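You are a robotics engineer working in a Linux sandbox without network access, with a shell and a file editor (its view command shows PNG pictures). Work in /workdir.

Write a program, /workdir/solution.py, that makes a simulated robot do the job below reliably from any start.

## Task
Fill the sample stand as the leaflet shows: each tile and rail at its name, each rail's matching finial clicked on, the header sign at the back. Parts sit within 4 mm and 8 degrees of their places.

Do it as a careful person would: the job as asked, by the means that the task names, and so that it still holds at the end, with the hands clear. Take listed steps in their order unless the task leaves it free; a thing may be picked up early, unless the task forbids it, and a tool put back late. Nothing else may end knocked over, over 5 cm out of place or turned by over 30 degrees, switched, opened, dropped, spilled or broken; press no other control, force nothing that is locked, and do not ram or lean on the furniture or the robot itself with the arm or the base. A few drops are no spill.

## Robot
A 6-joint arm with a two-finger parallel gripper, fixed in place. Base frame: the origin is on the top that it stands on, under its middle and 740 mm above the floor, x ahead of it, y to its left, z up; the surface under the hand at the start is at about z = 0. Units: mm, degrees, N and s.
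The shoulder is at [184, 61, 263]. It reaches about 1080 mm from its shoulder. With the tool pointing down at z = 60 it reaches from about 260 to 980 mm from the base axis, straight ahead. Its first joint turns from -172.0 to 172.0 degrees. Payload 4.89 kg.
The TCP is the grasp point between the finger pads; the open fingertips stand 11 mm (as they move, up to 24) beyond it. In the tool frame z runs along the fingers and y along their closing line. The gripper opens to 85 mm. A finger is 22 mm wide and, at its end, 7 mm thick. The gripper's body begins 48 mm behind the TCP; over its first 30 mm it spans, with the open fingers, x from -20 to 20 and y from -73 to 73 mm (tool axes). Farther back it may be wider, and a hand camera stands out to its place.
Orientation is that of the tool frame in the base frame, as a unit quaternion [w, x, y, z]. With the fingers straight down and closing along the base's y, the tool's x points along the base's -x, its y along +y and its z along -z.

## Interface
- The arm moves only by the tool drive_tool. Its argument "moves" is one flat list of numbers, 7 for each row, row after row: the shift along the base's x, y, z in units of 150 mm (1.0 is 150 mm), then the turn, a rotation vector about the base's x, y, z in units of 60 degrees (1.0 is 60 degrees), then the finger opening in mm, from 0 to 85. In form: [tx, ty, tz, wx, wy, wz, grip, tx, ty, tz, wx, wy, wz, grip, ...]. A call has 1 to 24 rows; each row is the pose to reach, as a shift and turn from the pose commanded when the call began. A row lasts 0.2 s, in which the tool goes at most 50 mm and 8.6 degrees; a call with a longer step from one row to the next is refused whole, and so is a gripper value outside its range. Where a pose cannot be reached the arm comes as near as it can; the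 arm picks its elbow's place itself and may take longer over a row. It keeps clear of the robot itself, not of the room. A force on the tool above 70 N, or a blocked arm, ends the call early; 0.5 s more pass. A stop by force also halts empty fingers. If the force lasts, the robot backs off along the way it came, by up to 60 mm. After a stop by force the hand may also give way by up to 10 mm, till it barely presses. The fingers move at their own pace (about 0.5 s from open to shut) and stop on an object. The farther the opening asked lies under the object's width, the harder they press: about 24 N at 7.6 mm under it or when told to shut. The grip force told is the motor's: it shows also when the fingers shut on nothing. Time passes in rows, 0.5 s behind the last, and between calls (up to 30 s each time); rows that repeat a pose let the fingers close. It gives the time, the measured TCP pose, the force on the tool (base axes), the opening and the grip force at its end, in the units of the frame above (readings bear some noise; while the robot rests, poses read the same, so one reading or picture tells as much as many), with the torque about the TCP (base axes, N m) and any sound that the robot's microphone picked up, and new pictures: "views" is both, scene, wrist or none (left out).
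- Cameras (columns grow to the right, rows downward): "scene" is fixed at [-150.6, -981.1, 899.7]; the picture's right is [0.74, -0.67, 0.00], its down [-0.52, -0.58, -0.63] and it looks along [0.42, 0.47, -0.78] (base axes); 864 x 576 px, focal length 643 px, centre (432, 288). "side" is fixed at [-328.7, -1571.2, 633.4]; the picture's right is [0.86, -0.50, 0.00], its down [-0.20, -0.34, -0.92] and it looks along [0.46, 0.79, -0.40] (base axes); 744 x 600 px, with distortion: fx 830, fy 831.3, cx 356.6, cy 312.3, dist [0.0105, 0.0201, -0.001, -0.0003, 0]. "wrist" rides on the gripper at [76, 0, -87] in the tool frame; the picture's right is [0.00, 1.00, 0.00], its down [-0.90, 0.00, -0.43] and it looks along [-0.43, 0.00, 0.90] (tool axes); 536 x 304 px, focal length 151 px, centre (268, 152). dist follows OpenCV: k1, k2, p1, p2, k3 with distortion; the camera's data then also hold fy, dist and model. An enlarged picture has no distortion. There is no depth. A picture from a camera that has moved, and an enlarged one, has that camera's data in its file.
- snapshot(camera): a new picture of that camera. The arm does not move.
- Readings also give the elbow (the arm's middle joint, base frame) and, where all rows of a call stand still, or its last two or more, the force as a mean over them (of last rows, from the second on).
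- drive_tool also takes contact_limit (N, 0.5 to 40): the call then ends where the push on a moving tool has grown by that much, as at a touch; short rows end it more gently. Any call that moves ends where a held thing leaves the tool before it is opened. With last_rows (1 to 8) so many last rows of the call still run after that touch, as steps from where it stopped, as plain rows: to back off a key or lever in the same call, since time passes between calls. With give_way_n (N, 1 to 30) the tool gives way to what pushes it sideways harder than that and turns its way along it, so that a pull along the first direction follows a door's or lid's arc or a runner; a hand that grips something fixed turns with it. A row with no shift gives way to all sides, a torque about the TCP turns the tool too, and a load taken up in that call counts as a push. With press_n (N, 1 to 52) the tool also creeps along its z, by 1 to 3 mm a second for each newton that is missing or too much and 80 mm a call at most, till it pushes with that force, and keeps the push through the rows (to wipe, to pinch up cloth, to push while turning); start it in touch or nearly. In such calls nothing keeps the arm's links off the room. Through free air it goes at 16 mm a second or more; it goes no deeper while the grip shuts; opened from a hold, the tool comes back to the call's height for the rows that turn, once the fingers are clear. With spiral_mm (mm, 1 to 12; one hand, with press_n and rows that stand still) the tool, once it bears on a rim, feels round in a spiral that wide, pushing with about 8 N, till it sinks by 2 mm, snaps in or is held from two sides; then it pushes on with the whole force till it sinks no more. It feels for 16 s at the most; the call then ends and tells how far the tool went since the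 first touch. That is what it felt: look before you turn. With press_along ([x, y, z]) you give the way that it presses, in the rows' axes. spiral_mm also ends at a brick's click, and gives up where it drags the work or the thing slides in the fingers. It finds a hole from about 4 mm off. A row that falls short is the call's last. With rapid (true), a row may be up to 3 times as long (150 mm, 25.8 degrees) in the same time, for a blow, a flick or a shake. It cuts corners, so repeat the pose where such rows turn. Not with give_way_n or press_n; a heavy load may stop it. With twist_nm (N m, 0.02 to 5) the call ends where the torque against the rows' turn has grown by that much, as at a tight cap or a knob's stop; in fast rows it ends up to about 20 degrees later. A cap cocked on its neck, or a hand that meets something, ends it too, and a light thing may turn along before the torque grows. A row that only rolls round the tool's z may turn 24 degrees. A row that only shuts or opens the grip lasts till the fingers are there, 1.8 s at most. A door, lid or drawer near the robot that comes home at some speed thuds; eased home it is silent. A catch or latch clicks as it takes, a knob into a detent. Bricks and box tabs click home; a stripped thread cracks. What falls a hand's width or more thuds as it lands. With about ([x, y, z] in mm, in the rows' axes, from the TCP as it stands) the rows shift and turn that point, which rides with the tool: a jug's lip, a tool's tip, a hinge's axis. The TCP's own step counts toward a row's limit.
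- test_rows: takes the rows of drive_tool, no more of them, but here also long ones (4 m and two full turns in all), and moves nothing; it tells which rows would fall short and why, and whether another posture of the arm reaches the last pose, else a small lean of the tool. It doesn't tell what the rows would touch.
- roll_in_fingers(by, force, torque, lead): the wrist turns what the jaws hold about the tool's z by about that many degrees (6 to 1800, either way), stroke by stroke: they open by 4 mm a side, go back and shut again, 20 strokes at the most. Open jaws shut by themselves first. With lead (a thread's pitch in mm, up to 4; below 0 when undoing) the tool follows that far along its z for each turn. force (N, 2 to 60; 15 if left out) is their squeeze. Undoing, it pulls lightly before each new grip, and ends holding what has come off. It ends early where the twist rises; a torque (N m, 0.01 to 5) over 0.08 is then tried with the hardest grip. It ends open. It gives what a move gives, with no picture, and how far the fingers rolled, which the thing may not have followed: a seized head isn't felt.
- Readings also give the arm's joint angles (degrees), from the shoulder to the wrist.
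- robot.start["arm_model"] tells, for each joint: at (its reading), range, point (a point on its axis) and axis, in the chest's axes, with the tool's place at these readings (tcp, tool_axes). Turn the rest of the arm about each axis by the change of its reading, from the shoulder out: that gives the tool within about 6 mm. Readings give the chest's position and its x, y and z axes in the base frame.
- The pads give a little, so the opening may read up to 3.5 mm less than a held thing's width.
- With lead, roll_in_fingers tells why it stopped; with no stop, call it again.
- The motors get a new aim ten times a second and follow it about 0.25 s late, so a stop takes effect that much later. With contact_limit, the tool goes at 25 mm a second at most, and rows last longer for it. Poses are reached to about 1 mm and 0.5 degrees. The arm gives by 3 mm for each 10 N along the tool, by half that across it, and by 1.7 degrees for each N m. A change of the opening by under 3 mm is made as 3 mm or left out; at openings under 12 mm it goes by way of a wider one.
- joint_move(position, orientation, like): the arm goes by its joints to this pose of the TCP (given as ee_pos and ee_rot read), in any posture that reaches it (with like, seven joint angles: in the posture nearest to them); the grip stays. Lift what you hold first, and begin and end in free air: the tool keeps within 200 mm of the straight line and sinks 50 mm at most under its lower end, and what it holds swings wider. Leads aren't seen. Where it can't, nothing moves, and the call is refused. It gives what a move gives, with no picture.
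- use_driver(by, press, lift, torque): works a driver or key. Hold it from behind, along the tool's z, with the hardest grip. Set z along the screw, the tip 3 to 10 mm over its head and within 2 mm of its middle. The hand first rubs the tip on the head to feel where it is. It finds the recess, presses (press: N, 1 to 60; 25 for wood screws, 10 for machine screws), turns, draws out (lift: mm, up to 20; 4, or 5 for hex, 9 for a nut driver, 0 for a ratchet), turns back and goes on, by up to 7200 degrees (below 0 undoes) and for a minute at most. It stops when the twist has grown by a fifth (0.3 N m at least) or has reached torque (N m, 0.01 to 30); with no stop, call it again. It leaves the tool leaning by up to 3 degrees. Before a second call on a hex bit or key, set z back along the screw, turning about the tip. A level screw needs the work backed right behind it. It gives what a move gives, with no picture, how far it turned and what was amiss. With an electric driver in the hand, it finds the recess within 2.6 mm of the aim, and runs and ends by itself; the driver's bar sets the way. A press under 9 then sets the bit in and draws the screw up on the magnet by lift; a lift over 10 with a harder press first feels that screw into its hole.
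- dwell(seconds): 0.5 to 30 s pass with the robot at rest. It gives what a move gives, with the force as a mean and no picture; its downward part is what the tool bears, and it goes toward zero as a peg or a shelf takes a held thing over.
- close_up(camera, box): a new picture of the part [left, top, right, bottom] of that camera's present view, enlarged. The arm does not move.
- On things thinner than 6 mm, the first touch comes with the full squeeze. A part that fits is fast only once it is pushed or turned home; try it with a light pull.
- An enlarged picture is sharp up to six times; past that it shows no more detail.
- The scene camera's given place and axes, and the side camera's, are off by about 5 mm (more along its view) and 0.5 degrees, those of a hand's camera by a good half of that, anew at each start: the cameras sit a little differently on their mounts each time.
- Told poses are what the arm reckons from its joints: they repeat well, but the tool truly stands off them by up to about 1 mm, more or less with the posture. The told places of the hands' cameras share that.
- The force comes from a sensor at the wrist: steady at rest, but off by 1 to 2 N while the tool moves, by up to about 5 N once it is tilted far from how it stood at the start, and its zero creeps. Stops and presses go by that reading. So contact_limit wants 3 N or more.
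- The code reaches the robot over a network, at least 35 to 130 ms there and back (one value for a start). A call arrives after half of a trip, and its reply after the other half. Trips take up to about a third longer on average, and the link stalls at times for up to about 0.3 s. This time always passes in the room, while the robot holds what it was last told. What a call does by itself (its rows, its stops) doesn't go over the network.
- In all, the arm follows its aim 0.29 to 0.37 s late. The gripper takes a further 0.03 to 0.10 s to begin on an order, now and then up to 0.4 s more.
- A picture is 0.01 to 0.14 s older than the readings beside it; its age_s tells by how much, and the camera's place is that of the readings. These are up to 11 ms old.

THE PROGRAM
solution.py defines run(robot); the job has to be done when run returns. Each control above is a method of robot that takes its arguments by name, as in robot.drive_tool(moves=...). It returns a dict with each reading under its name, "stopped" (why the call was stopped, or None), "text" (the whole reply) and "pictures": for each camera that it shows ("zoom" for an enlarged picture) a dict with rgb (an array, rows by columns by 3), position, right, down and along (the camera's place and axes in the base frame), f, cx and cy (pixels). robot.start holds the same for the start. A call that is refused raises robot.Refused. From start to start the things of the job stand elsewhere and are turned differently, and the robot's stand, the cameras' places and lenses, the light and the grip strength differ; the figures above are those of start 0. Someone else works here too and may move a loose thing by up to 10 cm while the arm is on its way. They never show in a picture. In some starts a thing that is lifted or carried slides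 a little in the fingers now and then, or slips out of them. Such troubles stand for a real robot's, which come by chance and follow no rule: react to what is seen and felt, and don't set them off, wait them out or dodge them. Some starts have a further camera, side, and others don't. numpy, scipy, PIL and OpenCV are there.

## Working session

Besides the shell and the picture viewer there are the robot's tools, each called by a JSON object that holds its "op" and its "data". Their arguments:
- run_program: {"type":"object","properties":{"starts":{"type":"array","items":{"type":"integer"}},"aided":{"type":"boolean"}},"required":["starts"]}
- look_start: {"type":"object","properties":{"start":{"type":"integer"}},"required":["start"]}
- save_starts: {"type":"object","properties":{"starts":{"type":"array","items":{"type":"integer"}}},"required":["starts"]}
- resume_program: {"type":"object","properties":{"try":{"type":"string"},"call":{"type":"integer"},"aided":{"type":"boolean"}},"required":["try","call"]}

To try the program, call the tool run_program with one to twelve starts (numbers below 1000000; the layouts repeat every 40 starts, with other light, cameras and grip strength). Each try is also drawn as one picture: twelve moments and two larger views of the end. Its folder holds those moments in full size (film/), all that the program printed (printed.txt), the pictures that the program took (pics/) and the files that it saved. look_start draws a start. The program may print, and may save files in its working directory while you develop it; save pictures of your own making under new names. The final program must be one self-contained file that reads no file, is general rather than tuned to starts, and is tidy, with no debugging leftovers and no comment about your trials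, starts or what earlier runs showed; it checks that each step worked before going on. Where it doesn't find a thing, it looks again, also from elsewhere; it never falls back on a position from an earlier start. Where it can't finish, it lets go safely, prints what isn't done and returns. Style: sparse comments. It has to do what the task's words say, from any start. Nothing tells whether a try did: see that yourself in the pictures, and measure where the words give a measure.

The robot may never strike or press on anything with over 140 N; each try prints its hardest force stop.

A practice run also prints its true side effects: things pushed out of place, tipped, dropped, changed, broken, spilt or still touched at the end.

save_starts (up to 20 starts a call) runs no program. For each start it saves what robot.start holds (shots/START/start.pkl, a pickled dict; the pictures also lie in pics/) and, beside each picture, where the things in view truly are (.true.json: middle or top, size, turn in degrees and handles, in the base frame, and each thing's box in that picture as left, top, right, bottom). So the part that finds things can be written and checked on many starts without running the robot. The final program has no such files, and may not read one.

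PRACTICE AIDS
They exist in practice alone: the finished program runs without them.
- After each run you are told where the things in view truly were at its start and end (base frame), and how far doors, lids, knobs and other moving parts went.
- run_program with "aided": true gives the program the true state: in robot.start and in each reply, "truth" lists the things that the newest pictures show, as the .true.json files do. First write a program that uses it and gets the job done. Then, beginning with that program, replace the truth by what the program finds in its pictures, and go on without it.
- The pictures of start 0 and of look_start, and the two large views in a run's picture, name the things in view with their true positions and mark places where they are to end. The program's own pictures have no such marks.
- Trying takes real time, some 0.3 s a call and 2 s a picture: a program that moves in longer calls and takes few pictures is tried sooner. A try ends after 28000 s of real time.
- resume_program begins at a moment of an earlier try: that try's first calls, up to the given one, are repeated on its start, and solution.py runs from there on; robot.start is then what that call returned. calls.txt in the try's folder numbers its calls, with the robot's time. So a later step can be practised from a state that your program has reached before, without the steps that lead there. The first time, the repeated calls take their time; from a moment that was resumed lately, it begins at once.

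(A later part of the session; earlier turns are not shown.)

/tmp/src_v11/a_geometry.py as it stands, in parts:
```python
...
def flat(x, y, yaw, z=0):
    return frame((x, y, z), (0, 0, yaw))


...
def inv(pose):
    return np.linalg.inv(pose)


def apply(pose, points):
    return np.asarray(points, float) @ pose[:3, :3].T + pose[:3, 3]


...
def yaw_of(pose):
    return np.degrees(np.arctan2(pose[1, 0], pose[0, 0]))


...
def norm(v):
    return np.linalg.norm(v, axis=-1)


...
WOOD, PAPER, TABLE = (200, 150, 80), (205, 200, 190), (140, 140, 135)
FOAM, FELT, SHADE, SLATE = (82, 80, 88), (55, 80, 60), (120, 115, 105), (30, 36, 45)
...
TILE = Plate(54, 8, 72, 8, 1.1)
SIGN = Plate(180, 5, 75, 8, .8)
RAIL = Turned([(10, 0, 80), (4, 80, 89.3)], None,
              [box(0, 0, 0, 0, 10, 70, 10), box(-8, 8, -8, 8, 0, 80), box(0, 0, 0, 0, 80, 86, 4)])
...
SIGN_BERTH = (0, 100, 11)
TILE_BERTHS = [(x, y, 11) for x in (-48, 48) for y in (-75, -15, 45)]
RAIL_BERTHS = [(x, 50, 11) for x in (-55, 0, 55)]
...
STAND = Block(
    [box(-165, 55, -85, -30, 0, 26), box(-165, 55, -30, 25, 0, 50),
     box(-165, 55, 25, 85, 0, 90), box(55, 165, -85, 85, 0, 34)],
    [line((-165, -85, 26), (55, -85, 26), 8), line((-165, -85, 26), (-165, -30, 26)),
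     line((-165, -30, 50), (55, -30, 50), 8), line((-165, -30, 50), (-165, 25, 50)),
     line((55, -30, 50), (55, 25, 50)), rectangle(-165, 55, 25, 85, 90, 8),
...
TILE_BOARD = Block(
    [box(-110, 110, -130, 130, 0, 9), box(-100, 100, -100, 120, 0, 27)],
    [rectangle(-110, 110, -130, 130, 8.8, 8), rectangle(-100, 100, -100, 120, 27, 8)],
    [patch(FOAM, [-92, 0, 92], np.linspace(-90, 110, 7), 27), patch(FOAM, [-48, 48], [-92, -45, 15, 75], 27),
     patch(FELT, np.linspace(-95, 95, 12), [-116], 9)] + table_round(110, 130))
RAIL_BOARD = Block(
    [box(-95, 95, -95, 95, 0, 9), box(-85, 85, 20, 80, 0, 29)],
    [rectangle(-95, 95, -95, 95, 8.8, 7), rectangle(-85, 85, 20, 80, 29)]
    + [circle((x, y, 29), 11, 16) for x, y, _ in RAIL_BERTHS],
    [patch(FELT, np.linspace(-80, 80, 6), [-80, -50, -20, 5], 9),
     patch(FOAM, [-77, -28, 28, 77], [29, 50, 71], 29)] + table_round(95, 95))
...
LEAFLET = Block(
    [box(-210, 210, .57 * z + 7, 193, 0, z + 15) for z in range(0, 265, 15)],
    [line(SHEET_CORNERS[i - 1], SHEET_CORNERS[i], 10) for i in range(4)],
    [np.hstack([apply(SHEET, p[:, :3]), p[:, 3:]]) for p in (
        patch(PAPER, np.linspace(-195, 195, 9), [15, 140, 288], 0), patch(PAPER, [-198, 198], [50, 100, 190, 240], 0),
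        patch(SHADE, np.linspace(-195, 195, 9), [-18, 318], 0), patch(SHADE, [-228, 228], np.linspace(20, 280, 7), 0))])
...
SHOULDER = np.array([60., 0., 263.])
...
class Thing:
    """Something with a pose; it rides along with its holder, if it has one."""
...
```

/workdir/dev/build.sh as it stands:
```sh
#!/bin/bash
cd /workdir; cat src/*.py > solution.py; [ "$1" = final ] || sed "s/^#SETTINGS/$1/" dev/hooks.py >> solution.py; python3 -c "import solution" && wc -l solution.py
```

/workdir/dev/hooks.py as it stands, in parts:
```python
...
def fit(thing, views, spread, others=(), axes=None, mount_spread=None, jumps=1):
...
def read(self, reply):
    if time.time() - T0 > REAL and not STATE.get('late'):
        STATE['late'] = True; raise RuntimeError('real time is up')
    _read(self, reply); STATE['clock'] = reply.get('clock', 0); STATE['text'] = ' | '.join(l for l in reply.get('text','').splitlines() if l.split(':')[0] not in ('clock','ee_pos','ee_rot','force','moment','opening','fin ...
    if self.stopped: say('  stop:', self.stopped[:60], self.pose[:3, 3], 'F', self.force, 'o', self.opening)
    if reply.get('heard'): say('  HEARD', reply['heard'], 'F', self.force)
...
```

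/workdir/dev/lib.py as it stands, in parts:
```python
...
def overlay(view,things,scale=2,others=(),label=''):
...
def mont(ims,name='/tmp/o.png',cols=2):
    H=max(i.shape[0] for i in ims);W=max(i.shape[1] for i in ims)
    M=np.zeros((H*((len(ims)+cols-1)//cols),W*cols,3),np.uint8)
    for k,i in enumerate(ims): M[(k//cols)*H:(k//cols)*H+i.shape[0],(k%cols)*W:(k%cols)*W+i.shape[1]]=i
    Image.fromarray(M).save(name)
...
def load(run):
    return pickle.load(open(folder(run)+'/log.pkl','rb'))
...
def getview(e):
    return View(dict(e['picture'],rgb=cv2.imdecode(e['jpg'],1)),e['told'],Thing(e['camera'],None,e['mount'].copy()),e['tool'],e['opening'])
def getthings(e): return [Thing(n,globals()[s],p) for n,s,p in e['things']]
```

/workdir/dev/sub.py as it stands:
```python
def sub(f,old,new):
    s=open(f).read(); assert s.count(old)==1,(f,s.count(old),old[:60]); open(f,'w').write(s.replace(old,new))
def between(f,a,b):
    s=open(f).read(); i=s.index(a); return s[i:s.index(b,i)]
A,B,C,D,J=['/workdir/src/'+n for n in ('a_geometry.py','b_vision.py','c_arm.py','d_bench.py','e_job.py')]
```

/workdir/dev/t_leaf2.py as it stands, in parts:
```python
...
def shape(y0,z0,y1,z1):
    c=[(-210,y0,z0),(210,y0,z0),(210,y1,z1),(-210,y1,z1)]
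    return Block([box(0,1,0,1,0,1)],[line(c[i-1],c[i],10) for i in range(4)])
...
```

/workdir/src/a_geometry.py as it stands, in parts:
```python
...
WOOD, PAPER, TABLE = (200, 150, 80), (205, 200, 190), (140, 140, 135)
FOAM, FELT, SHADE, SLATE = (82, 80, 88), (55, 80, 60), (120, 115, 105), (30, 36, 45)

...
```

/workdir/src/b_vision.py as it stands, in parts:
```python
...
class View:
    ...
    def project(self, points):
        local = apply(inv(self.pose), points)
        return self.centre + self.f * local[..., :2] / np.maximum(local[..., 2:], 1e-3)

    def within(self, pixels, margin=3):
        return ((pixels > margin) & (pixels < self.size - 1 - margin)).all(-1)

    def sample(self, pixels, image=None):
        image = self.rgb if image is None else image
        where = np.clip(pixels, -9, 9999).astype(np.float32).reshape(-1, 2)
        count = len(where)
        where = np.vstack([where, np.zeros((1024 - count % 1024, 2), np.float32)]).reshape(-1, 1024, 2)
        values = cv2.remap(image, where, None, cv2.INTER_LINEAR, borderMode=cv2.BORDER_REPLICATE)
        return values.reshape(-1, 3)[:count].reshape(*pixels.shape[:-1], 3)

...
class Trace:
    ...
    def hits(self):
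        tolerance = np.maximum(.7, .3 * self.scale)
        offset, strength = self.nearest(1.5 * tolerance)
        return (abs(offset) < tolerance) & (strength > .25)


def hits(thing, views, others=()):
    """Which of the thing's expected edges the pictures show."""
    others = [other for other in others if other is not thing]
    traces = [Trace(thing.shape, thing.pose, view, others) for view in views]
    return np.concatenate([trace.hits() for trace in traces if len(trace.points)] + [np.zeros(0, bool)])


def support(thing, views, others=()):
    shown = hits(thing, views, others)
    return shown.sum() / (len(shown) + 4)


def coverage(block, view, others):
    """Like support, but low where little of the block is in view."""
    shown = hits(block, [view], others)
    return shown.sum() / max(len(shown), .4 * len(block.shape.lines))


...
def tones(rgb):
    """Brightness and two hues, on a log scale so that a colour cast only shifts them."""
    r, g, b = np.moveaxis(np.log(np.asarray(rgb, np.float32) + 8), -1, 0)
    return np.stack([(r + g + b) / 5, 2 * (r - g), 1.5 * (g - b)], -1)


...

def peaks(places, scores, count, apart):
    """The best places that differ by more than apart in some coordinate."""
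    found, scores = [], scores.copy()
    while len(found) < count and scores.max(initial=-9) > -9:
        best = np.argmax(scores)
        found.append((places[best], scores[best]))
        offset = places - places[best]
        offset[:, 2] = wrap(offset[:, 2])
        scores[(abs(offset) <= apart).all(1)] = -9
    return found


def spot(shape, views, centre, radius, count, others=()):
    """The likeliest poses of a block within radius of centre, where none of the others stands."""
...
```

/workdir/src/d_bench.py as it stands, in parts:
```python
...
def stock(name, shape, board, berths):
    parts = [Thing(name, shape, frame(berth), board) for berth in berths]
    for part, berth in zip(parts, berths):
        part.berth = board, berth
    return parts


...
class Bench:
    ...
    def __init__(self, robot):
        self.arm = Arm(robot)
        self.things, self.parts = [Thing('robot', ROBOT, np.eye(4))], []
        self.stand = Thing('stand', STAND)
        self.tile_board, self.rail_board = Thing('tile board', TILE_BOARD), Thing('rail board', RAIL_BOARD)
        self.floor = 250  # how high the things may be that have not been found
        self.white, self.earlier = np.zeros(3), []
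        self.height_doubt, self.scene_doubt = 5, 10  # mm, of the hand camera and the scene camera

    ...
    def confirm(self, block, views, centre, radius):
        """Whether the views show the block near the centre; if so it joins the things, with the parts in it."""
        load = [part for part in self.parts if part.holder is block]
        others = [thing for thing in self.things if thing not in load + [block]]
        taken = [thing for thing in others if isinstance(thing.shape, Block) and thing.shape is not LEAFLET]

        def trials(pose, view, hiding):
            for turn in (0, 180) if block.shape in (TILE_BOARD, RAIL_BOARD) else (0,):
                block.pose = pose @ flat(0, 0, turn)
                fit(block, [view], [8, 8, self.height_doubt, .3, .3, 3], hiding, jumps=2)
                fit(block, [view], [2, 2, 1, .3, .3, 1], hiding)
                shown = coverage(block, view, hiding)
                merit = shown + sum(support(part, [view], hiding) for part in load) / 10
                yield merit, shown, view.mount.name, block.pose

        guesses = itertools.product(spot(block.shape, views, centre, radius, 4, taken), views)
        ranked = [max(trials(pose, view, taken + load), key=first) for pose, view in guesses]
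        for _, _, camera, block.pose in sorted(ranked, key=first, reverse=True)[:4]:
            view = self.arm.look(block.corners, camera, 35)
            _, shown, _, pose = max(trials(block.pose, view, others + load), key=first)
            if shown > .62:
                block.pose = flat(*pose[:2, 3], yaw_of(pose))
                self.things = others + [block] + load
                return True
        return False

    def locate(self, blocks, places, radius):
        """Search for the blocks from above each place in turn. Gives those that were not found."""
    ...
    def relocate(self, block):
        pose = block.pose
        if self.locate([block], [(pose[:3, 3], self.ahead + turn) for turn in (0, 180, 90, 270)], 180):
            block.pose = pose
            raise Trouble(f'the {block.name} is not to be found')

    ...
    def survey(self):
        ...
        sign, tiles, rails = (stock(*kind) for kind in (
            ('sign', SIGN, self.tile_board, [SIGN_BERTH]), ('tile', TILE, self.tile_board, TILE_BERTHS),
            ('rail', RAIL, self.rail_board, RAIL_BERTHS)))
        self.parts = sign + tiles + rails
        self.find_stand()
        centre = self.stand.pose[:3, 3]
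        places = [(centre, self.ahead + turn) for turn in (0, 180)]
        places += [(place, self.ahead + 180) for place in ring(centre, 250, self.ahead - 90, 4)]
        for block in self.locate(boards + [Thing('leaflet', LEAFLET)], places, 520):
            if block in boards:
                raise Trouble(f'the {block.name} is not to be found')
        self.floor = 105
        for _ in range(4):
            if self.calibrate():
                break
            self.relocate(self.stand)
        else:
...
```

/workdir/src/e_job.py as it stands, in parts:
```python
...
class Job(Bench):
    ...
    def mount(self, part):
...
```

```bash
cd /workdir; nproc; ls runs | tail -50 | tr '\n' ' '; cat > /tmp/a.py <<'E'
exec(open('/workdir/dev/lib.py').read())
L=load('40:148')
for i,e in enumerate(L[:30]): print(i,e['who'],e['camera'],round(e['clock']),e['tool'][:3,3],[t[0] for t in e['things']][1:6])
E
python3 /tmp/a.py
```

```text
2
035_start121 035_start122 035_start123 035_start124 035_start125 035_start126 035_start127 035_start128 035_start129 036_start115 036_start130 036_start131 036_start132 036_start133 036_start134 036_start135 036_start136 036_start137 036_start138 036_start139 036_start140 037_start221 037_start222 037_start223 037_start224 037_start225 037_start226 037_start227 037_start228 037_start229 037_start230 037_start231 037_start232 038_start232 039_start113 039_start141 039_start142 039_start143 039_start144 039_start145 039_start146 039_start232 040_start142 040_start144 040_start147 040_start148 040_start149 040_start150 040_start155 040_start232 0 __init__ wrist 0 [482.2  99.2 367. ] []
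1 __init__ scene 0 [482.2  99.2 367. ] []
2 locate wrist 18 [ 538.8 -261.8  328.2] []
3 locate scene 18 [ 538.8 -261.8  328.2] []
4 confirm scene 18 [ 538.8 -261.8  328.2] []
5 review wrist 24 [ 531.  -294.9  281.2] ['stand', 'wall']
6 scene_view scene 24 [ 531.  -294.9  281.2] ['stand', 'wall']
7 locate wrist 29 [ 531.3 -190.4  307.2] ['stand', 'wall']
8 locate scene 29 [ 531.3 -190.4  307.2] ['stand', 'wall']
9 confirm wrist 29 [ 531.3 -190.4  307.2] ['stand', 'wall']
10 confirm scene 29 [ 531.3 -190.4  307.2] ['stand', 'wall', 'tile board', 'sign', 'tile']
11 confirm scene 29 [ 531.3 -190.4  307.2] ['stand', 'wall', 'tile board', 'sign', 'tile']
12 confirm wrist 29 [ 531.3 -190.4  307.2] ['stand', 'wall', 'tile board', 'sign', 'tile']
13 confirm scene 29 [ 531.3 -190.4  307.2] ['stand', 'wall', 'tile board', 'sign', 'tile']
14 confirm wrist 29 [ 531.3 -190.4  307.2] ['stand', 'wall', 'tile board', 'sign', 'tile']
15 locate wrist 52 [ 503.7 -343.6  328.2] ['stand', 'wall', 'tile board', 'sign', 'tile']
16 locate scene 52 [ 503.7 -343.6  328.2] ['stand', 'wall', 'tile board', 'sign', 'tile']
17 confirm wrist 52 [ 503.7 -343.6  328.2] ['stand', 'wall', 'tile board', 'sign', 'tile']
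18 calibrate wrist 64 [ 523.1 -308.2  247.6] ['stand', 'wall', 'tile board', 'sign', 'tile']
19 calibrate wrist 70 [ 529.3 -301.2  189.3] ['stand', 'wall', 'tile board', 'sign', 'tile']
20 calibrate wrist 80 [ 510.1 -319.1  189. ] ['stand', 'wall', 'tile board', 'sign', 'tile']
21 calibrate wrist 94 [ 515.4 -312.9  247.3] ['stand', 'wall', 'tile board', 'sign', 'tile']
22 scene_view scene 94 [ 515.4 -312.9  247.3] ['stand', 'wall', 'tile board', 'sign', 'tile']
23 review wrist 101 [ 805.6 -134.3  217.1] ['stand', 'wall', 'tile board', 'sign', 'tile']
24 locate wrist 111 [825.3 -49.2 327.6] ['stand', 'wall', 'tile board', 'sign', 'tile']
25 locate scene 111 [825.3 -49.2 327.6] ['stand', 'wall', 'tile board', 'sign', 'tile']
26 confirm scene 111 [825.3 -49.2 327.6] ['stand', 'wall', 'tile board', 'sign', 'tile']
27 confirm wrist 111 [825.3 -49.2 327.6] ['stand', 'wall', 'tile board', 'sign', 'tile']
28 confirm scene 111 [825.3 -49.2 327.6] ['stand', 'wall', 'tile board', 'sign', 'tile']
29 confirm wrist 111 [825.3 -49.2 327.6] ['stand', 'wall', 'tile board', 'sign', 'tile']
```

```bash
cd /workdir; cat > /tmp/a.py <<'E'
exec(open('/workdir/dev/lib.py').read())
L=load('40:148')
th=getthings(L[10])
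tb=[t for t in th if t.name=='tile board'][0]
load_=[t for t in th if t.name in('sign','tile')]
ims=[]
for i in (7,8,9):
    v=getview(L[i]); ims.append(overlay(v,[tb]+load_,1 if i==8 else 1.6,th,i))
    print(i,coverage(tb,v,th),[round(support(p,[v],th),2) for p in load_], len(hits(tb,[v],th)), len(tb.shape.lines))
mont(ims)
E
python3 /tmp/a.py
```

```text
7 0.6413043478260869 [np.float64(0.0), np.float64(0.09), np.float64(0.0), np.float64(0.0), np.float64(0.07), np.float64(0.0), np.float64(0.0)] 92 222
8 0.2815315315315315 [np.float64(0.0), np.float64(0.16), np.float64(0.0), np.float64(0.0), np.float64(0.3), np.float64(0.0), np.float64(0.0)] 79 222
9 0.5698924731182796 [np.float64(0.0), np.float64(0.07), np.float64(0.0), np.float64(0.0), np.float64(0.05), np.float64(0.0), np.float64(0.0)] 93 222
```

View /tmp/o.png

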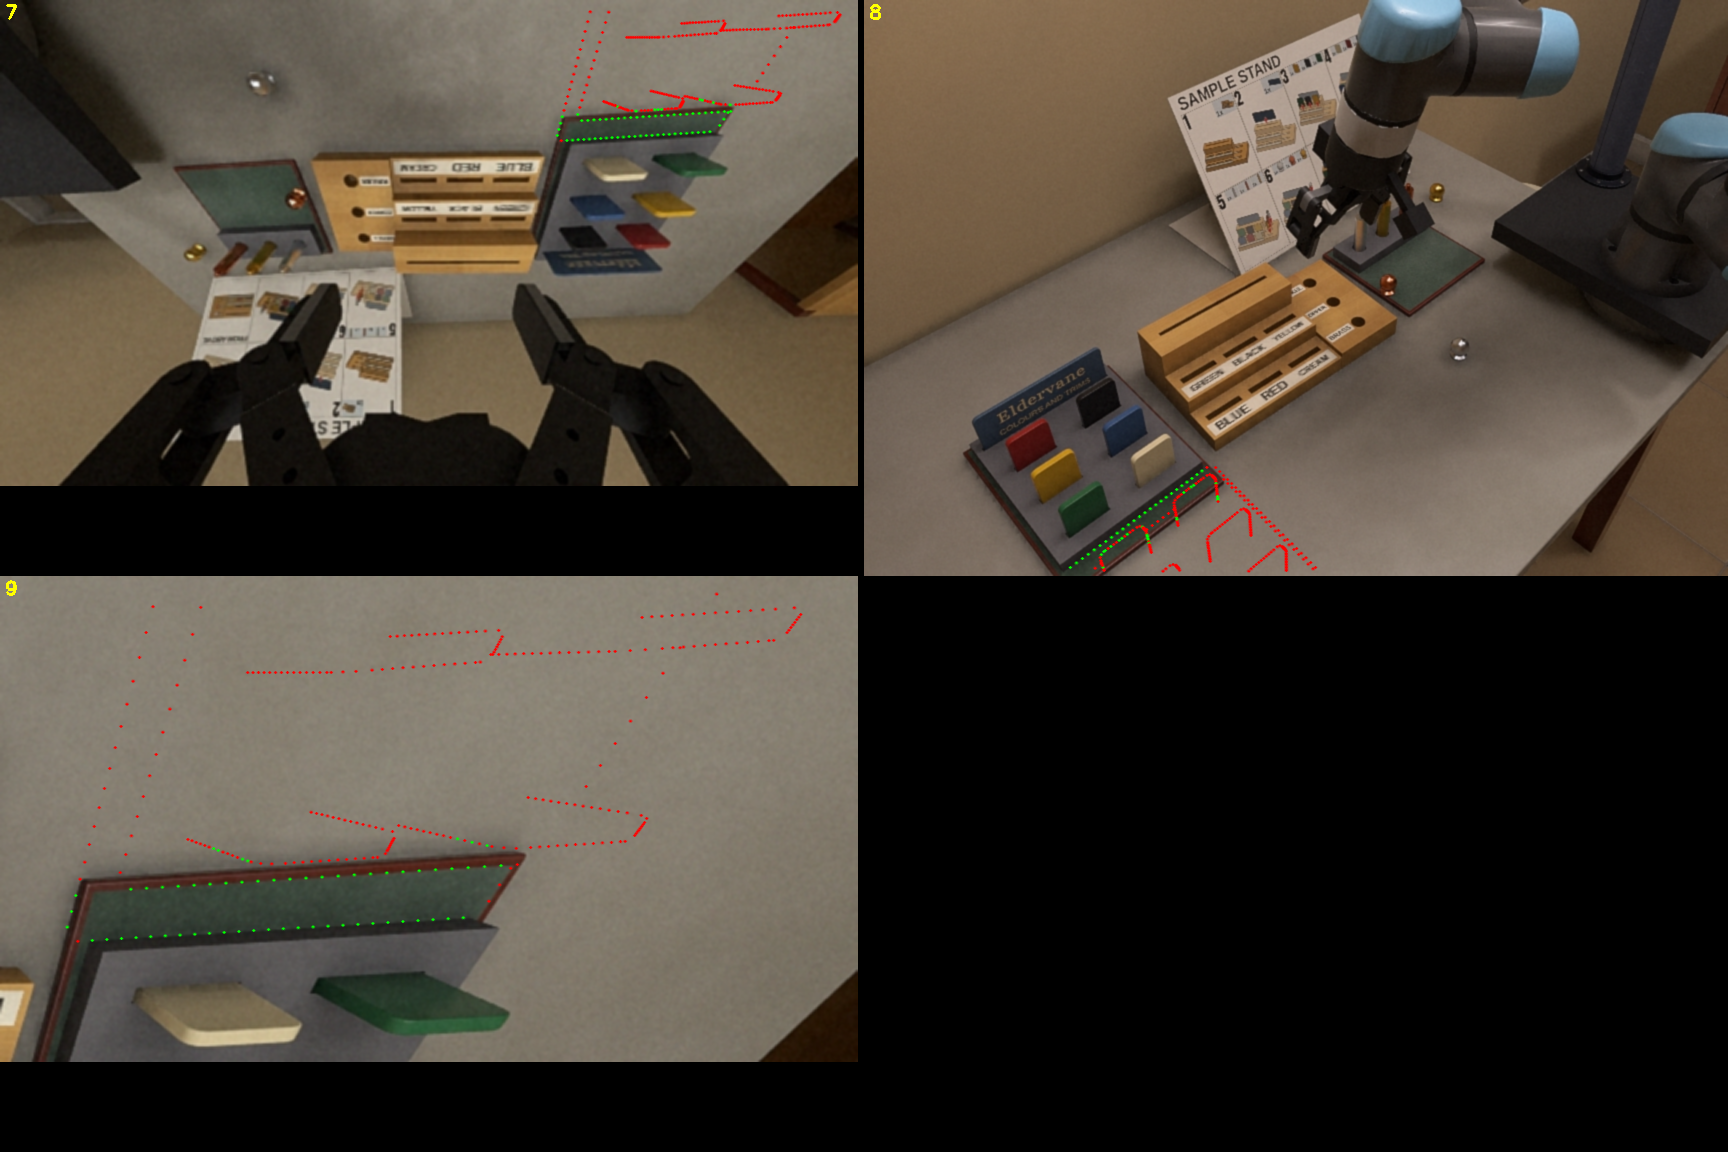

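```bash
cd /workdir; cat > /tmp/a.py <<'E'
exec(open('/workdir/dev/lib.py').read())
import os
def replay(run):
    L=load(run)
    # true boards: last entry's after take_stock
    later=[e for e in L if e['who']=='review' and any('header' in t[0] for t in e['things'])]
    ref={t.name:t.pose for t in getthings((later or L)[0 if later else -1])}
    if run=='40:148': ref['tile board']=flat(825,-320,179.2)
    i=[k for k,e in enumerate(L) if e['who']=='locate' and len(e['things'])>1][0]
    views=[getview(L[i]),getview(L[i+1])]
    things=getthings(L[i]); centre=things[1].pose[:3,3]
    for name,shape in (('tile board',TILE_BOARD),('rail board',RAIL_BOARD)):
        block=Thing(name,shape)
        ld=stock('sign',SIGN,block,[SIGN_BERTH])+stock('tile',TILE,block,TILE_BERTHS) if shape is TILE_BOARD else stock('rail',RAIL,block,RAIL_BERTHS)
        taken=[t for t in things if isinstance(t.shape,Block)]
        out=[]
        for k,pose in enumerate(spot(shape,views,centre,520,4,taken)):
          for view in views:
            best=[]
            for turn in (0,180):
                block.pose=pose@flat(0,0,turn)
                fit(block,[view],[8,8,2.5,.3,.3,3],taken+ld,jumps=2); fit(block,[view],[2,2,1,.3,.3,1],taken+ld)
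                shown=coverage(block,view,taken+ld); s=[support(p,[view],taken+ld) for p in ld]
                d=inv(ref[name])@block.pose
                best.append((shown+sum(s)/10,f'{k}{view.mount.name[0]} d{norm(d[:2,3]):.0f}/{abs(yaw_of(d)):.0f} cov{shown:.2f} ld{np.mean(s):.2f}'))
            out.append(max(best))
        print(run,name[:4],' | '.join(o[1] for o in sorted(out,reverse=True)[:5]),flush=True)
for r in sys.argv[1:]: replay(r)
E
(python3 /tmp/a.py 40:148 40:142 40:144 40:147 36:130 36:131 36:132 > /tmp/r1 &  python3 /tmp/a.py 40:149 40:150 40:155 40:232 36:133 36:134 36:135 >/tmp/r2; wait); cat /tmp/r1 /tmp/r2
```

```text
40:148 tile 0w d229/180 cov0.63 ld0.03 | 3w d239/180 cov0.50 ld0.05 | 1w d230/180 cov0.50 ld0.04 | 0s d219/180 cov0.35 ld0.06 | 1s d220/180 cov0.30 ld0.05
40:148 rail 0s d3/0 cov0.98 ld0.43 | 0w d11/0 cov0.87 ld0.55 | 1w d82/180 cov0.47 ld0.19 | 3w d12/48 cov0.42 ld0.37 | 2w d29/41 cov0.36 ld0.32
40:142 tile 0w d597/1 cov0.61 ld0.29 | 0s d585/1 cov0.44 ld0.23 | 3w d61/159 cov0.36 ld0.22 | 3s d53/27 cov0.29 ld0.31 | 1s d89/12 cov0.26 ld0.34
40:142 rail 1s d4/0 cov0.95 ld0.65 | 1w d7/0 cov0.87 ld0.47 | 0s d63/0 cov0.46 ld0.23 | 0w d81/180 cov0.45 ld0.11 | 3w d60/31 cov0.28 ld0.31
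40:144 tile 1w d117/7 cov0.41 ld0.31 | 0s d203/13 cov0.35 ld0.07 | 2s d236/162 cov0.32 ld0.09 | 1s d119/9 cov0.17 ld0.29 | 0w d194/13 cov0.30 ld0.07
40:144 rail 2w d33/42 cov0.34 ld0.30 | 1w d20/9 cov0.35 ld0.25 | 1s d16/14 cov0.28 ld0.27 | 0s d76/10 cov0.27 ld0.23 | 0w d73/8 cov0.23 ld0.19
40:147 tile 2w d618/0 cov0.47 ld0.27 | 0w d608/4 cov0.50 ld0.21 | 3w d654/30 cov0.29 ld0.31 | 2s d607/177 cov0.20 ld0.24 | 0s d620/176 cov0.20 ld0.21
40:147 rail 0s d1/0 cov0.97 ld0.53 | 0w d4/1 cov0.79 ld0.53 | 2w d32/37 cov0.33 ld0.27 | 1s d67/180 cov0.35 ld0.20 | 1w d60/180 cov0.37 ld0.11
36:130 tile 2w d613/177 cov0.38 ld0.29 | 1w d55/153 cov0.34 ld0.32 | 1s d54/25 cov0.39 ld0.18 | 0w d116/160 cov0.27 ld0.22 | 0s d110/25 cov0.29 ld0.15
36:130 rail 0s d1/0 cov0.97 ld0.63 | 0w d7/0 cov0.88 ld0.52 | 3w d6/90 cov0.57 ld0.40 | 3s d8/90 cov0.48 ld0.27 | 1w d66/0 cov0.47 ld0.20
36:131 tile 3w d567/178 cov0.53 ld0.27 | 3s d587/2 cov0.52 ld0.24 | 0w d229/0 cov0.43 ld0.06 | 0s d222/180 cov0.34 ld0.06 | 1w d206/166 cov0.24 ld0.05
36:131 rail 0s d1/0 cov1.00 ld0.46 | 0w d8/0 cov0.89 ld0.58 | 1w d80/180 cov0.56 ld0.22 | 1s d62/179 cov0.45 ld0.21 | 3w d21/43 cov0.39 ld0.18
36:132 tile 1w d608/169 cov0.29 ld0.26 | 0s d230/156 cov0.37 ld0.05 | 3s d149/161 cov0.22 ld0.23 | 2w d124/161 cov0.24 ld0.19 | 1s d616/172 cov0.16 ld0.27
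36:132 rail 0s d3/0 cov0.98 ld0.61 | 0w d5/0 cov0.87 ld0.42 | 1w d77/180 cov0.45 ld0.09 | 3w d28/43 cov0.36 ld0.26 | 1s d56/180 cov0.37 ld0.22
40:149 tile 0w d221/180 cov0.58 ld0.04 | 3w d227/180 cov0.46 ld0.06 | 0s d212/180 cov0.24 ld0.05 | 2w d194/11 cov0.21 ld0.04 | 1w d193/167 cov0.18 ld0.05
40:149 rail 1s d3/0 cov0.90 ld0.58 | 1w d10/0 cov0.82 ld0.39 | 0s d63/180 cov0.41 ld0.27 | 3s d647/0 cov0.36 ld0.18 | 3w d632/0 cov0.31 ld0.25
40:150 tile 3s d8/0 cov0.99 ld0.58 | 3w d11/0 cov0.82 ld0.47 | 2s d587/180 cov0.67 ld0.26 | 2w d578/180 cov0.40 ld0.25 | 0w d235/180 cov0.55 ld0.04
40:150 rail 1s d4/0 cov0.95 ld0.39 | 1w d10/0 cov0.93 ld0.45 | 0s d64/0 cov0.38 ld0.25 | 0w d67/0 cov0.39 ld0.16 | 2s d11/36 cov0.32 ld0.22
40:155 tile 0w d227/180 cov0.63 ld0.02 | 3w d582/170 cov0.41 ld0.27 | 3s d582/173 cov0.43 ld0.17 | 1w d200/10 cov0.23 ld0.05 | 2w d222/11 cov0.17 ld0.04
40:155 rail 1s d1/0 cov0.97 ld0.63 | 1w d11/0 cov0.87 ld0.44 | 0w d79/180 cov0.48 ld0.10 | 0s d61/180 cov0.39 ld0.08 | 3w d33/40 cov0.27 ld0.37
40:232 tile 0w d231/180 cov0.53 ld0.04 | 3s d649/142 cov0.29 ld0.29 | 3w d634/30 cov0.22 ld0.32 | 0s d222/180 cov0.24 ld0.08 | 1w d207/11 cov0.18 ld0.07
40:232 rail 0w d1/0 cov0.87 ld0.47 | 0s d8/0 cov0.83 ld0.48 | 3w d23/46 cov0.42 ld0.35 | 3s d22/37 cov0.30 ld0.43 | 1s d65/10 cov0.28 ld0.20
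36:133 tile 3w d611/1 cov0.47 ld0.26 | 0w d229/180 cov0.57 ld0.02 | 3s d587/179 cov0.43 ld0.20 | 2w d234/180 cov0.42 ld0.02 | 0s d217/180 cov0.18 ld0.04
36:133 rail 0s d3/0 cov0.99 ld0.64 | 0w d4/0 cov0.87 ld0.46 | 3w d44/41 cov0.37 ld0.38 | 1w d76/180 cov0.41 ld0.22 | 1s d71/180 cov0.41 ld0.10
36:134 tile 3s d579/1 cov0.43 ld0.22 | 0w d232/180 cov0.52 ld0.05 | 3w d564/178 cov0.32 ld0.28 | 0s d221/180 cov0.34 ld0.06 | 2s d214/160 cov0.16 ld0.11
36:134 rail 1w d8/0 cov0.84 ld0.44 | 1s d1/0 cov0.79 ld0.50 | 3w d23/47 cov0.39 ld0.39 | 2w d15/38 cov0.36 ld0.28 | 0w d64/180 cov0.39 ld0.17
36:135 tile 0w d231/180 cov0.62 ld0.03 | 1w d235/180 cov0.47 ld0.06 | 3w d236/180 cov0.46 ld0.02 | 0s d223/180 cov0.36 ld0.05 | 3s d229/180 cov0.29 ld0.07
36:135 rail 0w d7/0 cov0.85 ld0.49 | 0s d4/0 cov0.94 ld0.12 | 3w d26/42 cov0.41 ld0.49 | 3s d37/42 cov0.39 ld0.28 | 1w d72/180 cov0.36 ld0.24
```

```bash
cd /workdir; cat > /tmp/mk.py <<'E'
exec(open('/workdir/dev/lib.py').read())
cases=[]
for d in sorted(glob.glob('/workdir/runs/03[5689]_*')+glob.glob('/workdir/runs/040_*')):
    try: L=pickle.load(open(d+'/log.pkl','rb'))
    except Exception: continue
    cal=[k for k,e in enumerate(L) if e['who']=='calibrate']
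    rev=[k for k,e in enumerate(L) if e['who']=='review' and cal and k>cal[0]]
    if d.endswith('040_start148'): ref={t.name:t.pose for t in getthings(L[20])}; ref['tile board']=flat(825,-320,179.2)
    elif len(rev)>=2: ref={t.name:t.pose for t in getthings(L[min(rev[1]+ (1 if 'fits' in L[rev[1]] else 0),len(L)-1)])}
    else: continue
    idx=[k for k,e in enumerate(L[:cal[0]]) if e['who']=='locate' and len(e['things'])>1 and e['camera']=='wrist']
    keep=lambda e:{k:e[k] for k in e if k not in('fits','truth')}
    cases.append((d[-12:],ref,[keep(L[0]),keep(L[1])],[[keep(L[i]),keep(L[i+1])] for i in idx[:2]]))
pickle.dump(cases,open('/tmp/cases.pkl','wb')); print(len(cases))
E
python3 /tmp/mk.py
cat > /tmp/b.py <<'E'
exec(open('/workdir/dev/lib.py').read())
cases=pickle.load(open('/tmp/cases.pkl','rb'))
# actual tones of patches at the true pose
for nm,shape in (('tile board',TILE_BOARD),('rail board',RAIL_BOARD)):
  for cam in (0,1):
    acc={}
    for name,ref,first_,pairs in cases:
        v=getview(pairs[0][cam]); pts=apply(ref[nm],shape.patches[:,:3]); t=tones(v.sample(v.project(pts))); ok=v.within(v.project(pts))
        tab=np.median(t[(shape.patches[:,3:]==TABLE).all(1)&ok],0)
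        for c in (FOAM,FELT,TABLE):
            m=(shape.patches[:,3:]==c).all(1)&ok
            acc.setdefault(c,[]).append(t[m]-tab)
    for c,a in acc.items():
        a=np.vstack(a); med=np.nanmedian(a,0)
        print(nm,cam,c,'median',med,'model',tones(c)-tones(TABLE),'outliers',np.mean(norm(a-med)>.4).round(2))
E
python3 /tmp/b.py
```

```text
39
tile board 0 (82, 80, 88) median [-0.14 -0.02 -0.13] model [-0.28  0.04 -0.18] outliers 0.34
tile board 0 (55, 80, 60) median [-0.23 -0.36  0.08] model [-0.42 -0.67  0.34] outliers 0.1
tile board 0 (140, 140, 135) median [-0.  0.  0.] model [0. 0. 0.] outliers 0.47
tile board 1 (82, 80, 88) median [-0.15 -0.03 -0.13] model [-0.28  0.04 -0.18] outliers 0.3
tile board 1 (55, 80, 60) median [-0.29 -0.38  0.08] model [-0.42 -0.67  0.34] outliers 0.16
tile board 1 (140, 140, 135) median [0. 0. 0.] model [0. 0. 0.] outliers 0.28
rail board 0 (82, 80, 88) median [-0.14 -0.05 -0.14] model [-0.28  0.04 -0.18] outliers 0.19
rail board 0 (55, 80, 60) median [-0.25 -0.38  0.06] model [-0.42 -0.67  0.34] outliers 0.08
rail board 0 (140, 140, 135) median [-0.  0.  0.] model [0. 0. 0.] outliers 0.19
rail board 1 (82, 80, 88) median [-0.15 -0.04 -0.14] model [-0.28  0.04 -0.18] outliers 0.23
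rail board 1 (55, 80, 60) median [-0.22 -0.35  0.05] model [-0.42 -0.67  0.34] outliers 0.15
rail board 1 (140, 140, 135) median [0. 0. 0.] model [0. 0. 0.] outliers 0.24
```

```bash
cd /workdir; cat > /tmp/b.py <<'E'
exec(open('/workdir/dev/lib.py').read())
cv2.setNumThreads(1)
cases=pickle.load(open('/tmp/cases.pkl','rb'))
var=sys.argv[1]; which=sys.argv[2]; step=int(sys.argv[3])
NF,NE=(107,109,115),(86,105,97)
print(tones(NF)-tones(TABLE),tones(NE)-tones(TABLE))
if 'c' in var:
    for s in (TILE_BOARD,RAIL_BOARD):
        for a,b in ((FOAM,NF),(FELT,NE)): s.patches[(s.patches[:,3:]==a).all(1),3:]=b
cap={'1':.15,'2':.25,'3':.4}.get(var[-1])
def likeness(shape, places, view, blur):
    scale = view.f / norm(view.eye - [*places[:, :2].mean(0), 0])
    image = cv2.GaussianBlur(tones(view.rgb), (0, 0), max(.5, blur * scale))
    wanted = tones(shape.patches[:, 3:])
    wanted -= wanted.mean(0)
    scores = np.zeros(len(places))
    for yaw in np.unique(places[:, 2]):
        rows = np.flatnonzero(places[:, 2] == yaw)
        points = apply(flat(0, 0, yaw), shape.patches[:, :3]) + places[rows, None] * [1, 1, 0]
        pixels = view.project(points)
        seen = view.within(pixels)[..., None]
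        found = view.sample(pixels, image)
        if 'r' in var:
            # robust: inlier weights
            res = found - wanted
            w = seen*1.
            for _ in range(3):
                off = (res*w).sum(1,keepdims=True)/(w.sum(1,keepdims=True)+1e-6)
                w = seen/(1+((res-off)**2).sum(2,keepdims=True)/cap**2)**2
            f=found-off
            g=np.exp(-((f-wanted)**2).sum(2)/(2*(cap/2)**2))-np.exp(-((f)**2).sum(2)/(2*(cap/2)**2))
            scores[rows]=(g*seen[...,0]).mean(1)
            continue
        if 'w' in var:
            res = found - wanted
            w = seen*1.
            for _ in range(2):
                off = (res*w).sum(1,keepdims=True)/(w.sum(1,keepdims=True)+1e-6)
                w = seen/(1+((res-off)**2).sum(2,keepdims=True)/cap**2)**2
            found = found - (found * w).sum(1, keepdims=True) / (w.sum(1, keepdims=True) + 1e-6)
            energy = (w*found ** 2).sum((1, 2)) + .002 * len(wanted)
            scores[rows] = (w*found * wanted).sum((1, 2)) / np.sqrt(energy * (wanted ** 2).sum())
            continue
        found = (found - (found * seen).sum(1, keepdims=True) / (seen.sum(1, keepdims=True) + 1e-6)) * seen
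        energy = (found ** 2).sum((1, 2)) + .02 * len(wanted)
        scores[rows] = (found * wanted).sum((1, 2)) / np.sqrt(energy * (wanted ** 2).sum())
    return scores
nm,shape={'t':('tile board',TILE_BOARD),'r':('rail board',RAIL_BOARD)}[which]
out=[];t0=time.time()
for name,ref,first_,pairs in cases[::step]:
    views=[getview(e) for e in pairs[0]]; things=getthings(pairs[0][0])
    ps=spot(shape,views,things[1].pose[:3,3],520,4,[t for t in things if isinstance(t.shape,Block)])
    ok=[k for k,p in enumerate(ps) if norm((inv(ref[nm])@p)[:2,3])<16 and abs(yaw_of(inv(ref[nm])@p))<6]
    out.append(str(ok[0]) if ok else '-')
print(var,which,''.join(out),round(time.time()-t0))
E
export OMP_NUM_THREADS=1 OPENBLAS_NUM_THREADS=1
(for v in o c cw2; do python3 /tmp/b.py $v t 3; done >/tmp/r1 & for v in cr2 cw3; do python3 /tmp/b.py $v t 3; done > /tmp/r2; wait); cat /tmp/r1 /tmp/r2
```

```text
[-0.13 -0.03 -0.13] [-0.21 -0.37  0.06]
o t -------3----3 22
[-0.13 -0.03 -0.13] [-0.21 -0.37  0.06]
c t 3-----33----2 24
[-0.13 -0.03 -0.13] [-0.21 -0.37  0.06]
cw2 t 000000000--00 36
[-0.13 -0.03 -0.13] [-0.21 -0.37  0.06]
cr2 t 000000000--00 49
[-0.13 -0.03 -0.13] [-0.21 -0.37  0.06]
cw3 t 001002000--00 38
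```

```bash
cd /workdir; cat > /tmp/c.py <<'E'
exec(open('/workdir/dev/lib.py').read())
cases=pickle.load(open('/tmp/cases.pkl','rb'))
for nm,shape,base in (('stand',STAND,TABLE),('leaflet',LEAFLET,PAPER)):
  for cam in (0,1):
    acc={}
    for name,ref,first_,pairs in cases:
        if nm not in ref: continue
        v=getview(pairs[0][cam]); pts=apply(ref[nm],shape.patches[:,:3]); t=tones(v.sample(v.project(pts))); ok=v.within(v.project(pts))
        tab=np.median(t[(shape.patches[:,3:]==base).all(1)&ok],0)
        for c in {tuple(x) for x in shape.patches[:,3:]}:
            m=(shape.patches[:,3:]==c).all(1)&ok
            acc.setdefault(c,[]).append(t[m]-tab)
    for c,a in acc.items():
        a=np.vstack(a); med=np.nanmedian(a,0)
        print(nm,cam,np.array(c),'median',med,'model',tones(c)-tones(base),'outliers',np.mean(norm(a-med)>.4).round(2))
E
python3 /tmp/c.py 2>&1 | grep -v -i warn
export OMP_NUM_THREADS=1 OPENBLAS_NUM_THREADS=1
(for v in cw2; do python3 /tmp/b.py $v t 1; done >/tmp/r1 & for v in cw2 o; do python3 /tmp/b.py $v r 1; done > /tmp/r2; wait); cat /tmp/r1 /tmp/r2; grep -n "likeness\|spot(" src/*.py
```

```text
stand 0 [200. 150.  80.] median [0.07 0.08 0.18] model [-0.02  0.55  0.83] outliers 0.08
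stand 0 [205. 200. 190.] median [ 0.25 -0.36 -0.43] model [0.21 0.05 0.02] outliers 0.13
stand 0 [140. 140. 135.] median [0. 0. 0.] model [0. 0. 0.] outliers 0.52
stand 1 [200. 150.  80.] median [0.09 0.4  0.66] model [-0.02  0.55  0.83] outliers 0.08
stand 1 [205. 200. 190.] median [ 0.26 -0.04  0.  ] model [0.21 0.05 0.02] outliers 0.12
stand 1 [140. 140. 135.] median [0. 0. 0.] model [0. 0. 0.] outliers 0.4
leaflet 0 [205. 200. 190.] median [0. 0. 0.] model [0. 0. 0.] outliers 0.32
leaflet 0 [120. 115. 105.] median [-0.27  0.16  0.18] model [-0.32  0.03  0.05] outliers 0.38
leaflet 1 [205. 200. 190.] median [0. 0. 0.] model [0. 0. 0.] outliers 0.14
leaflet 1 [120. 115. 105.] median [-0.26  0.17  0.27] model [-0.32  0.03  0.05] outliers 0.21
[-0.13 -0.03 -0.13] [-0.21 -0.37  0.06]
cw2 t 001000000000000000000000010-0--0-00000- 129
[-0.13 -0.03 -0.13] [-0.21 -0.37  0.06]
cw2 r 0000000000000000000000000-00-0-00000000 114
[-0.13 -0.03 -0.13] [-0.21 -0.37  0.06]
o r 1100--01--10100-0100-0001-01-0-1-001110 69
src/b_vision.py:179:def likeness(shape, places, view, blur):
src/b_vision.py:210:def spot(shape, views, centre, radius, count, others=()):
src/b_vision.py:213:        return sum(np.maximum(likeness(shape, places, view, blur), 0) ** 2 for view in views)
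src/d_bench.py:172:        guesses = itertools.product(spot(block.shape, views, centre, radius, 4, taken), views)
src/d_bench.py:207:            for block.pose in spot(STAND, [view], centre, 48, 2):
src/d_bench.py:224:        guesses = [(pose[:3, 3], yaw_of(pose) + 90) for pose in spot(STAND, views, SHOULDER, 1000, 3, self.things)]
src/d_bench.py:246:        for block.pose in [pose] + ([] if sure else spot(block.shape, [view], pose[:3, 3], 48, 1)):
```

```bash
cd /workdir; cp -r src /tmp/src_v12; cat > /tmp/e.py <<'E'
exec(open('/workdir/dev/sub.py').read())
sub(B,between(B,'def likeness','def peaks'),'''def likeness(shape, places, view, blur):
    """How well the view's colours correlate with the shape's patches at each place (x, y, yaw).

    Patches that are far off their colour count little, as something may stand in front of them.
    """
    scale = view.f / norm(view.eye - [*places[:, :2].mean(0), 0])
    image = cv2.GaussianBlur(tones(view.rgb), (0, 0), max(.5, blur * scale))
    wanted = tones(shape.patches[:, 3:])
    wanted -= wanted.mean(0)
    variety, scores = wanted.var(0).sum(), np.zeros(len(places))

    def centred(values, weights):
        return values - (values * weights).sum(1, keepdims=True) / (weights.sum(1, keepdims=True) + 1e-6)

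    for yaw in np.unique(places[:, 2]):
        rows = np.flatnonzero(places[:, 2] == yaw)
        pixels = view.project(apply(flat(0, 0, yaw), shape.patches[:, :3]) + places[rows, None] * [1, 1, 0])
        found = view.sample(pixels, image)
        weights = seen = view.within(pixels)[..., None]
        for _ in range(2):
            weights = seen / (1 + (centred(found - wanted, weights) ** 2).sum(2, keepdims=True) / (2 * variety)) ** 2
        found = centred(found, weights)
        energy = (weights * found ** 2).mean(1).sum(1) + .07 * variety
        scores[rows] = (weights * found * wanted).mean(1).sum(1) / np.sqrt(energy * variety)
    return scores


''')
sub(A,"FOAM, FELT, SHADE, SLATE = (82, 80, 88), (55, 80, 60),","FOAM, FELT, SHADE, SLATE = (107, 109, 115), (86, 105, 97),")
E
python3 /tmp/e.py; grep -n "FOAM\|FELT\|SHADE\b" src/*.py | cut -c1-80
cat > /tmp/b.py <<'E'
import sys,glob,pickle,time
exec(open('/workdir/dev/lib.py').read().replace('/workdir/src',sys.argv[1]))
cv2.setNumThreads(1)
cases=pickle.load(open('/tmp/cases.pkl','rb'))
for which in sys.argv[2]:
  nm,shape={'t':('tile board',TILE_BOARD),'r':('rail board',RAIL_BOARD),'s':('stand',STAND),'l':('leaflet',LEAFLET)}[which]
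  out=[];t0=time.time()
  for name,ref,first_,pairs in cases[::int(sys.argv[3])]:
    if nm not in ref: out.append('?'); continue
    views=[getview(e) for e in pairs[0]]; things=getthings(pairs[0][0])
    if which=='s': ps=spot(shape,[getview(e) for e in first_],SHOULDER,1000,3,things[:1])
    else: ps=spot(shape,views,things[1].pose[:3,3],520,4,[t for t in things if isinstance(t.shape,Block)]+[Thing(n,s,ref[n]) for n,s in (('tile board',TILE_BOARD),('rail board',RAIL_BOARD)) if which=='l'])
    ok=[k for k,p in enumerate(ps) if norm((inv(ref[nm])@p)[:2,3])<30 and abs(yaw_of(inv(ref[nm])@p))<6]
    out.append(str(ok[0]) if ok else '-')
  print(sys.argv[1],which,''.join(out),round(time.time()-t0),flush=True)
E
export OMP_NUM_THREADS=1 OPENBLAS_NUM_THREADS=1
(python3 /tmp/b.py /workdir/src sl 2 >/tmp/r1 & (python3 /tmp/b.py /tmp/src_v12 sl 2; python3 /tmp/b.py /workdir/src t 1 )> /tmp/r2; wait); cat /tmp/r1 /tmp/r2
```

```text
src/a_geometry.py:173:FOAM, FELT, SHADE, SLATE = (107, 109, 115), (86, 105, 97),
src/a_geometry.py:318:    [patch(FOAM, [-92, 0, 92], np.linspace(-90, 110, 7), 2
src/a_geometry.py:319:     patch(FELT, np.linspace(-95, 95, 12), [-116], 9)] + t
src/a_geometry.py:325:    [patch(FELT, np.linspace(-80, 80, 6), [-80, -50, -20, 
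src/a_geometry.py:326:     patch(FOAM, [-77, -28, 28, 77], [29, 50, 71], 29)] + 
src/a_geometry.py:341:        patch(SHADE, np.linspace(-195, 195, 9), [-18, 318]
/workdir/src s 00000000000000000--0 407
/workdir/src l 000-0000000-0-0-0--0 62
/tmp/src_v12 s 00000000000000-000-0 203
/tmp/src_v12 l -000001-0000300-0-10 35
/workdir/src t 00100000000000000000000001000-000000000 126
```

```bash
cd /workdir; cat > /tmp/e.py <<'E'
exec(open('/workdir/dev/sub.py').read())
sub(D,"""            _, shown, _, pose = max(trials(block.pose, view, others + load), key=first)
            if shown > .62:
""","""            merit, shown, _, pose = max(trials(block.pose, view, others + load), key=first)
            if shown > .62 and merit > .62 + len(load) / 40:
""")
sub(D,"""        pose = block.pose
        if self.locate([block], [(pose[:3, 3], self.ahead + turn) for turn in (0, 180, 90, 270)], 180):
""","""        pose = block.pose
        places = [(pose[:3, 3], self.ahead + turn) for turn in (0, 180, 90, 270)]
        if self.locate([block], places, 180) and self.locate([block], places, 480):
""")
sub(D,"self.locate(boards + [Thing('leaflet', LEAFLET)], places, 520)","self.locate(boards[::-1] + [Thing('leaflet', LEAFLET)], places, 520)")
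E
python3 /tmp/e.py; grep -n "relocate\|confirm(" src/*.py; dev/build.sh "SKEW = 1; SURVEY_ONLY = True"
```

```text
src/d_bench.py:157:    def confirm(self, block, views, centre, radius):
src/d_bench.py:189:            blocks = [block for block in blocks if not self.confirm(block, views, centre, radius)]
src/d_bench.py:194:    def relocate(self, block):
src/d_bench.py:220:            self.relocate(block)
src/d_bench.py:288:            self.relocate(board)
src/d_bench.py:314:            self.relocate(self.stand)
2269 solution.py
```

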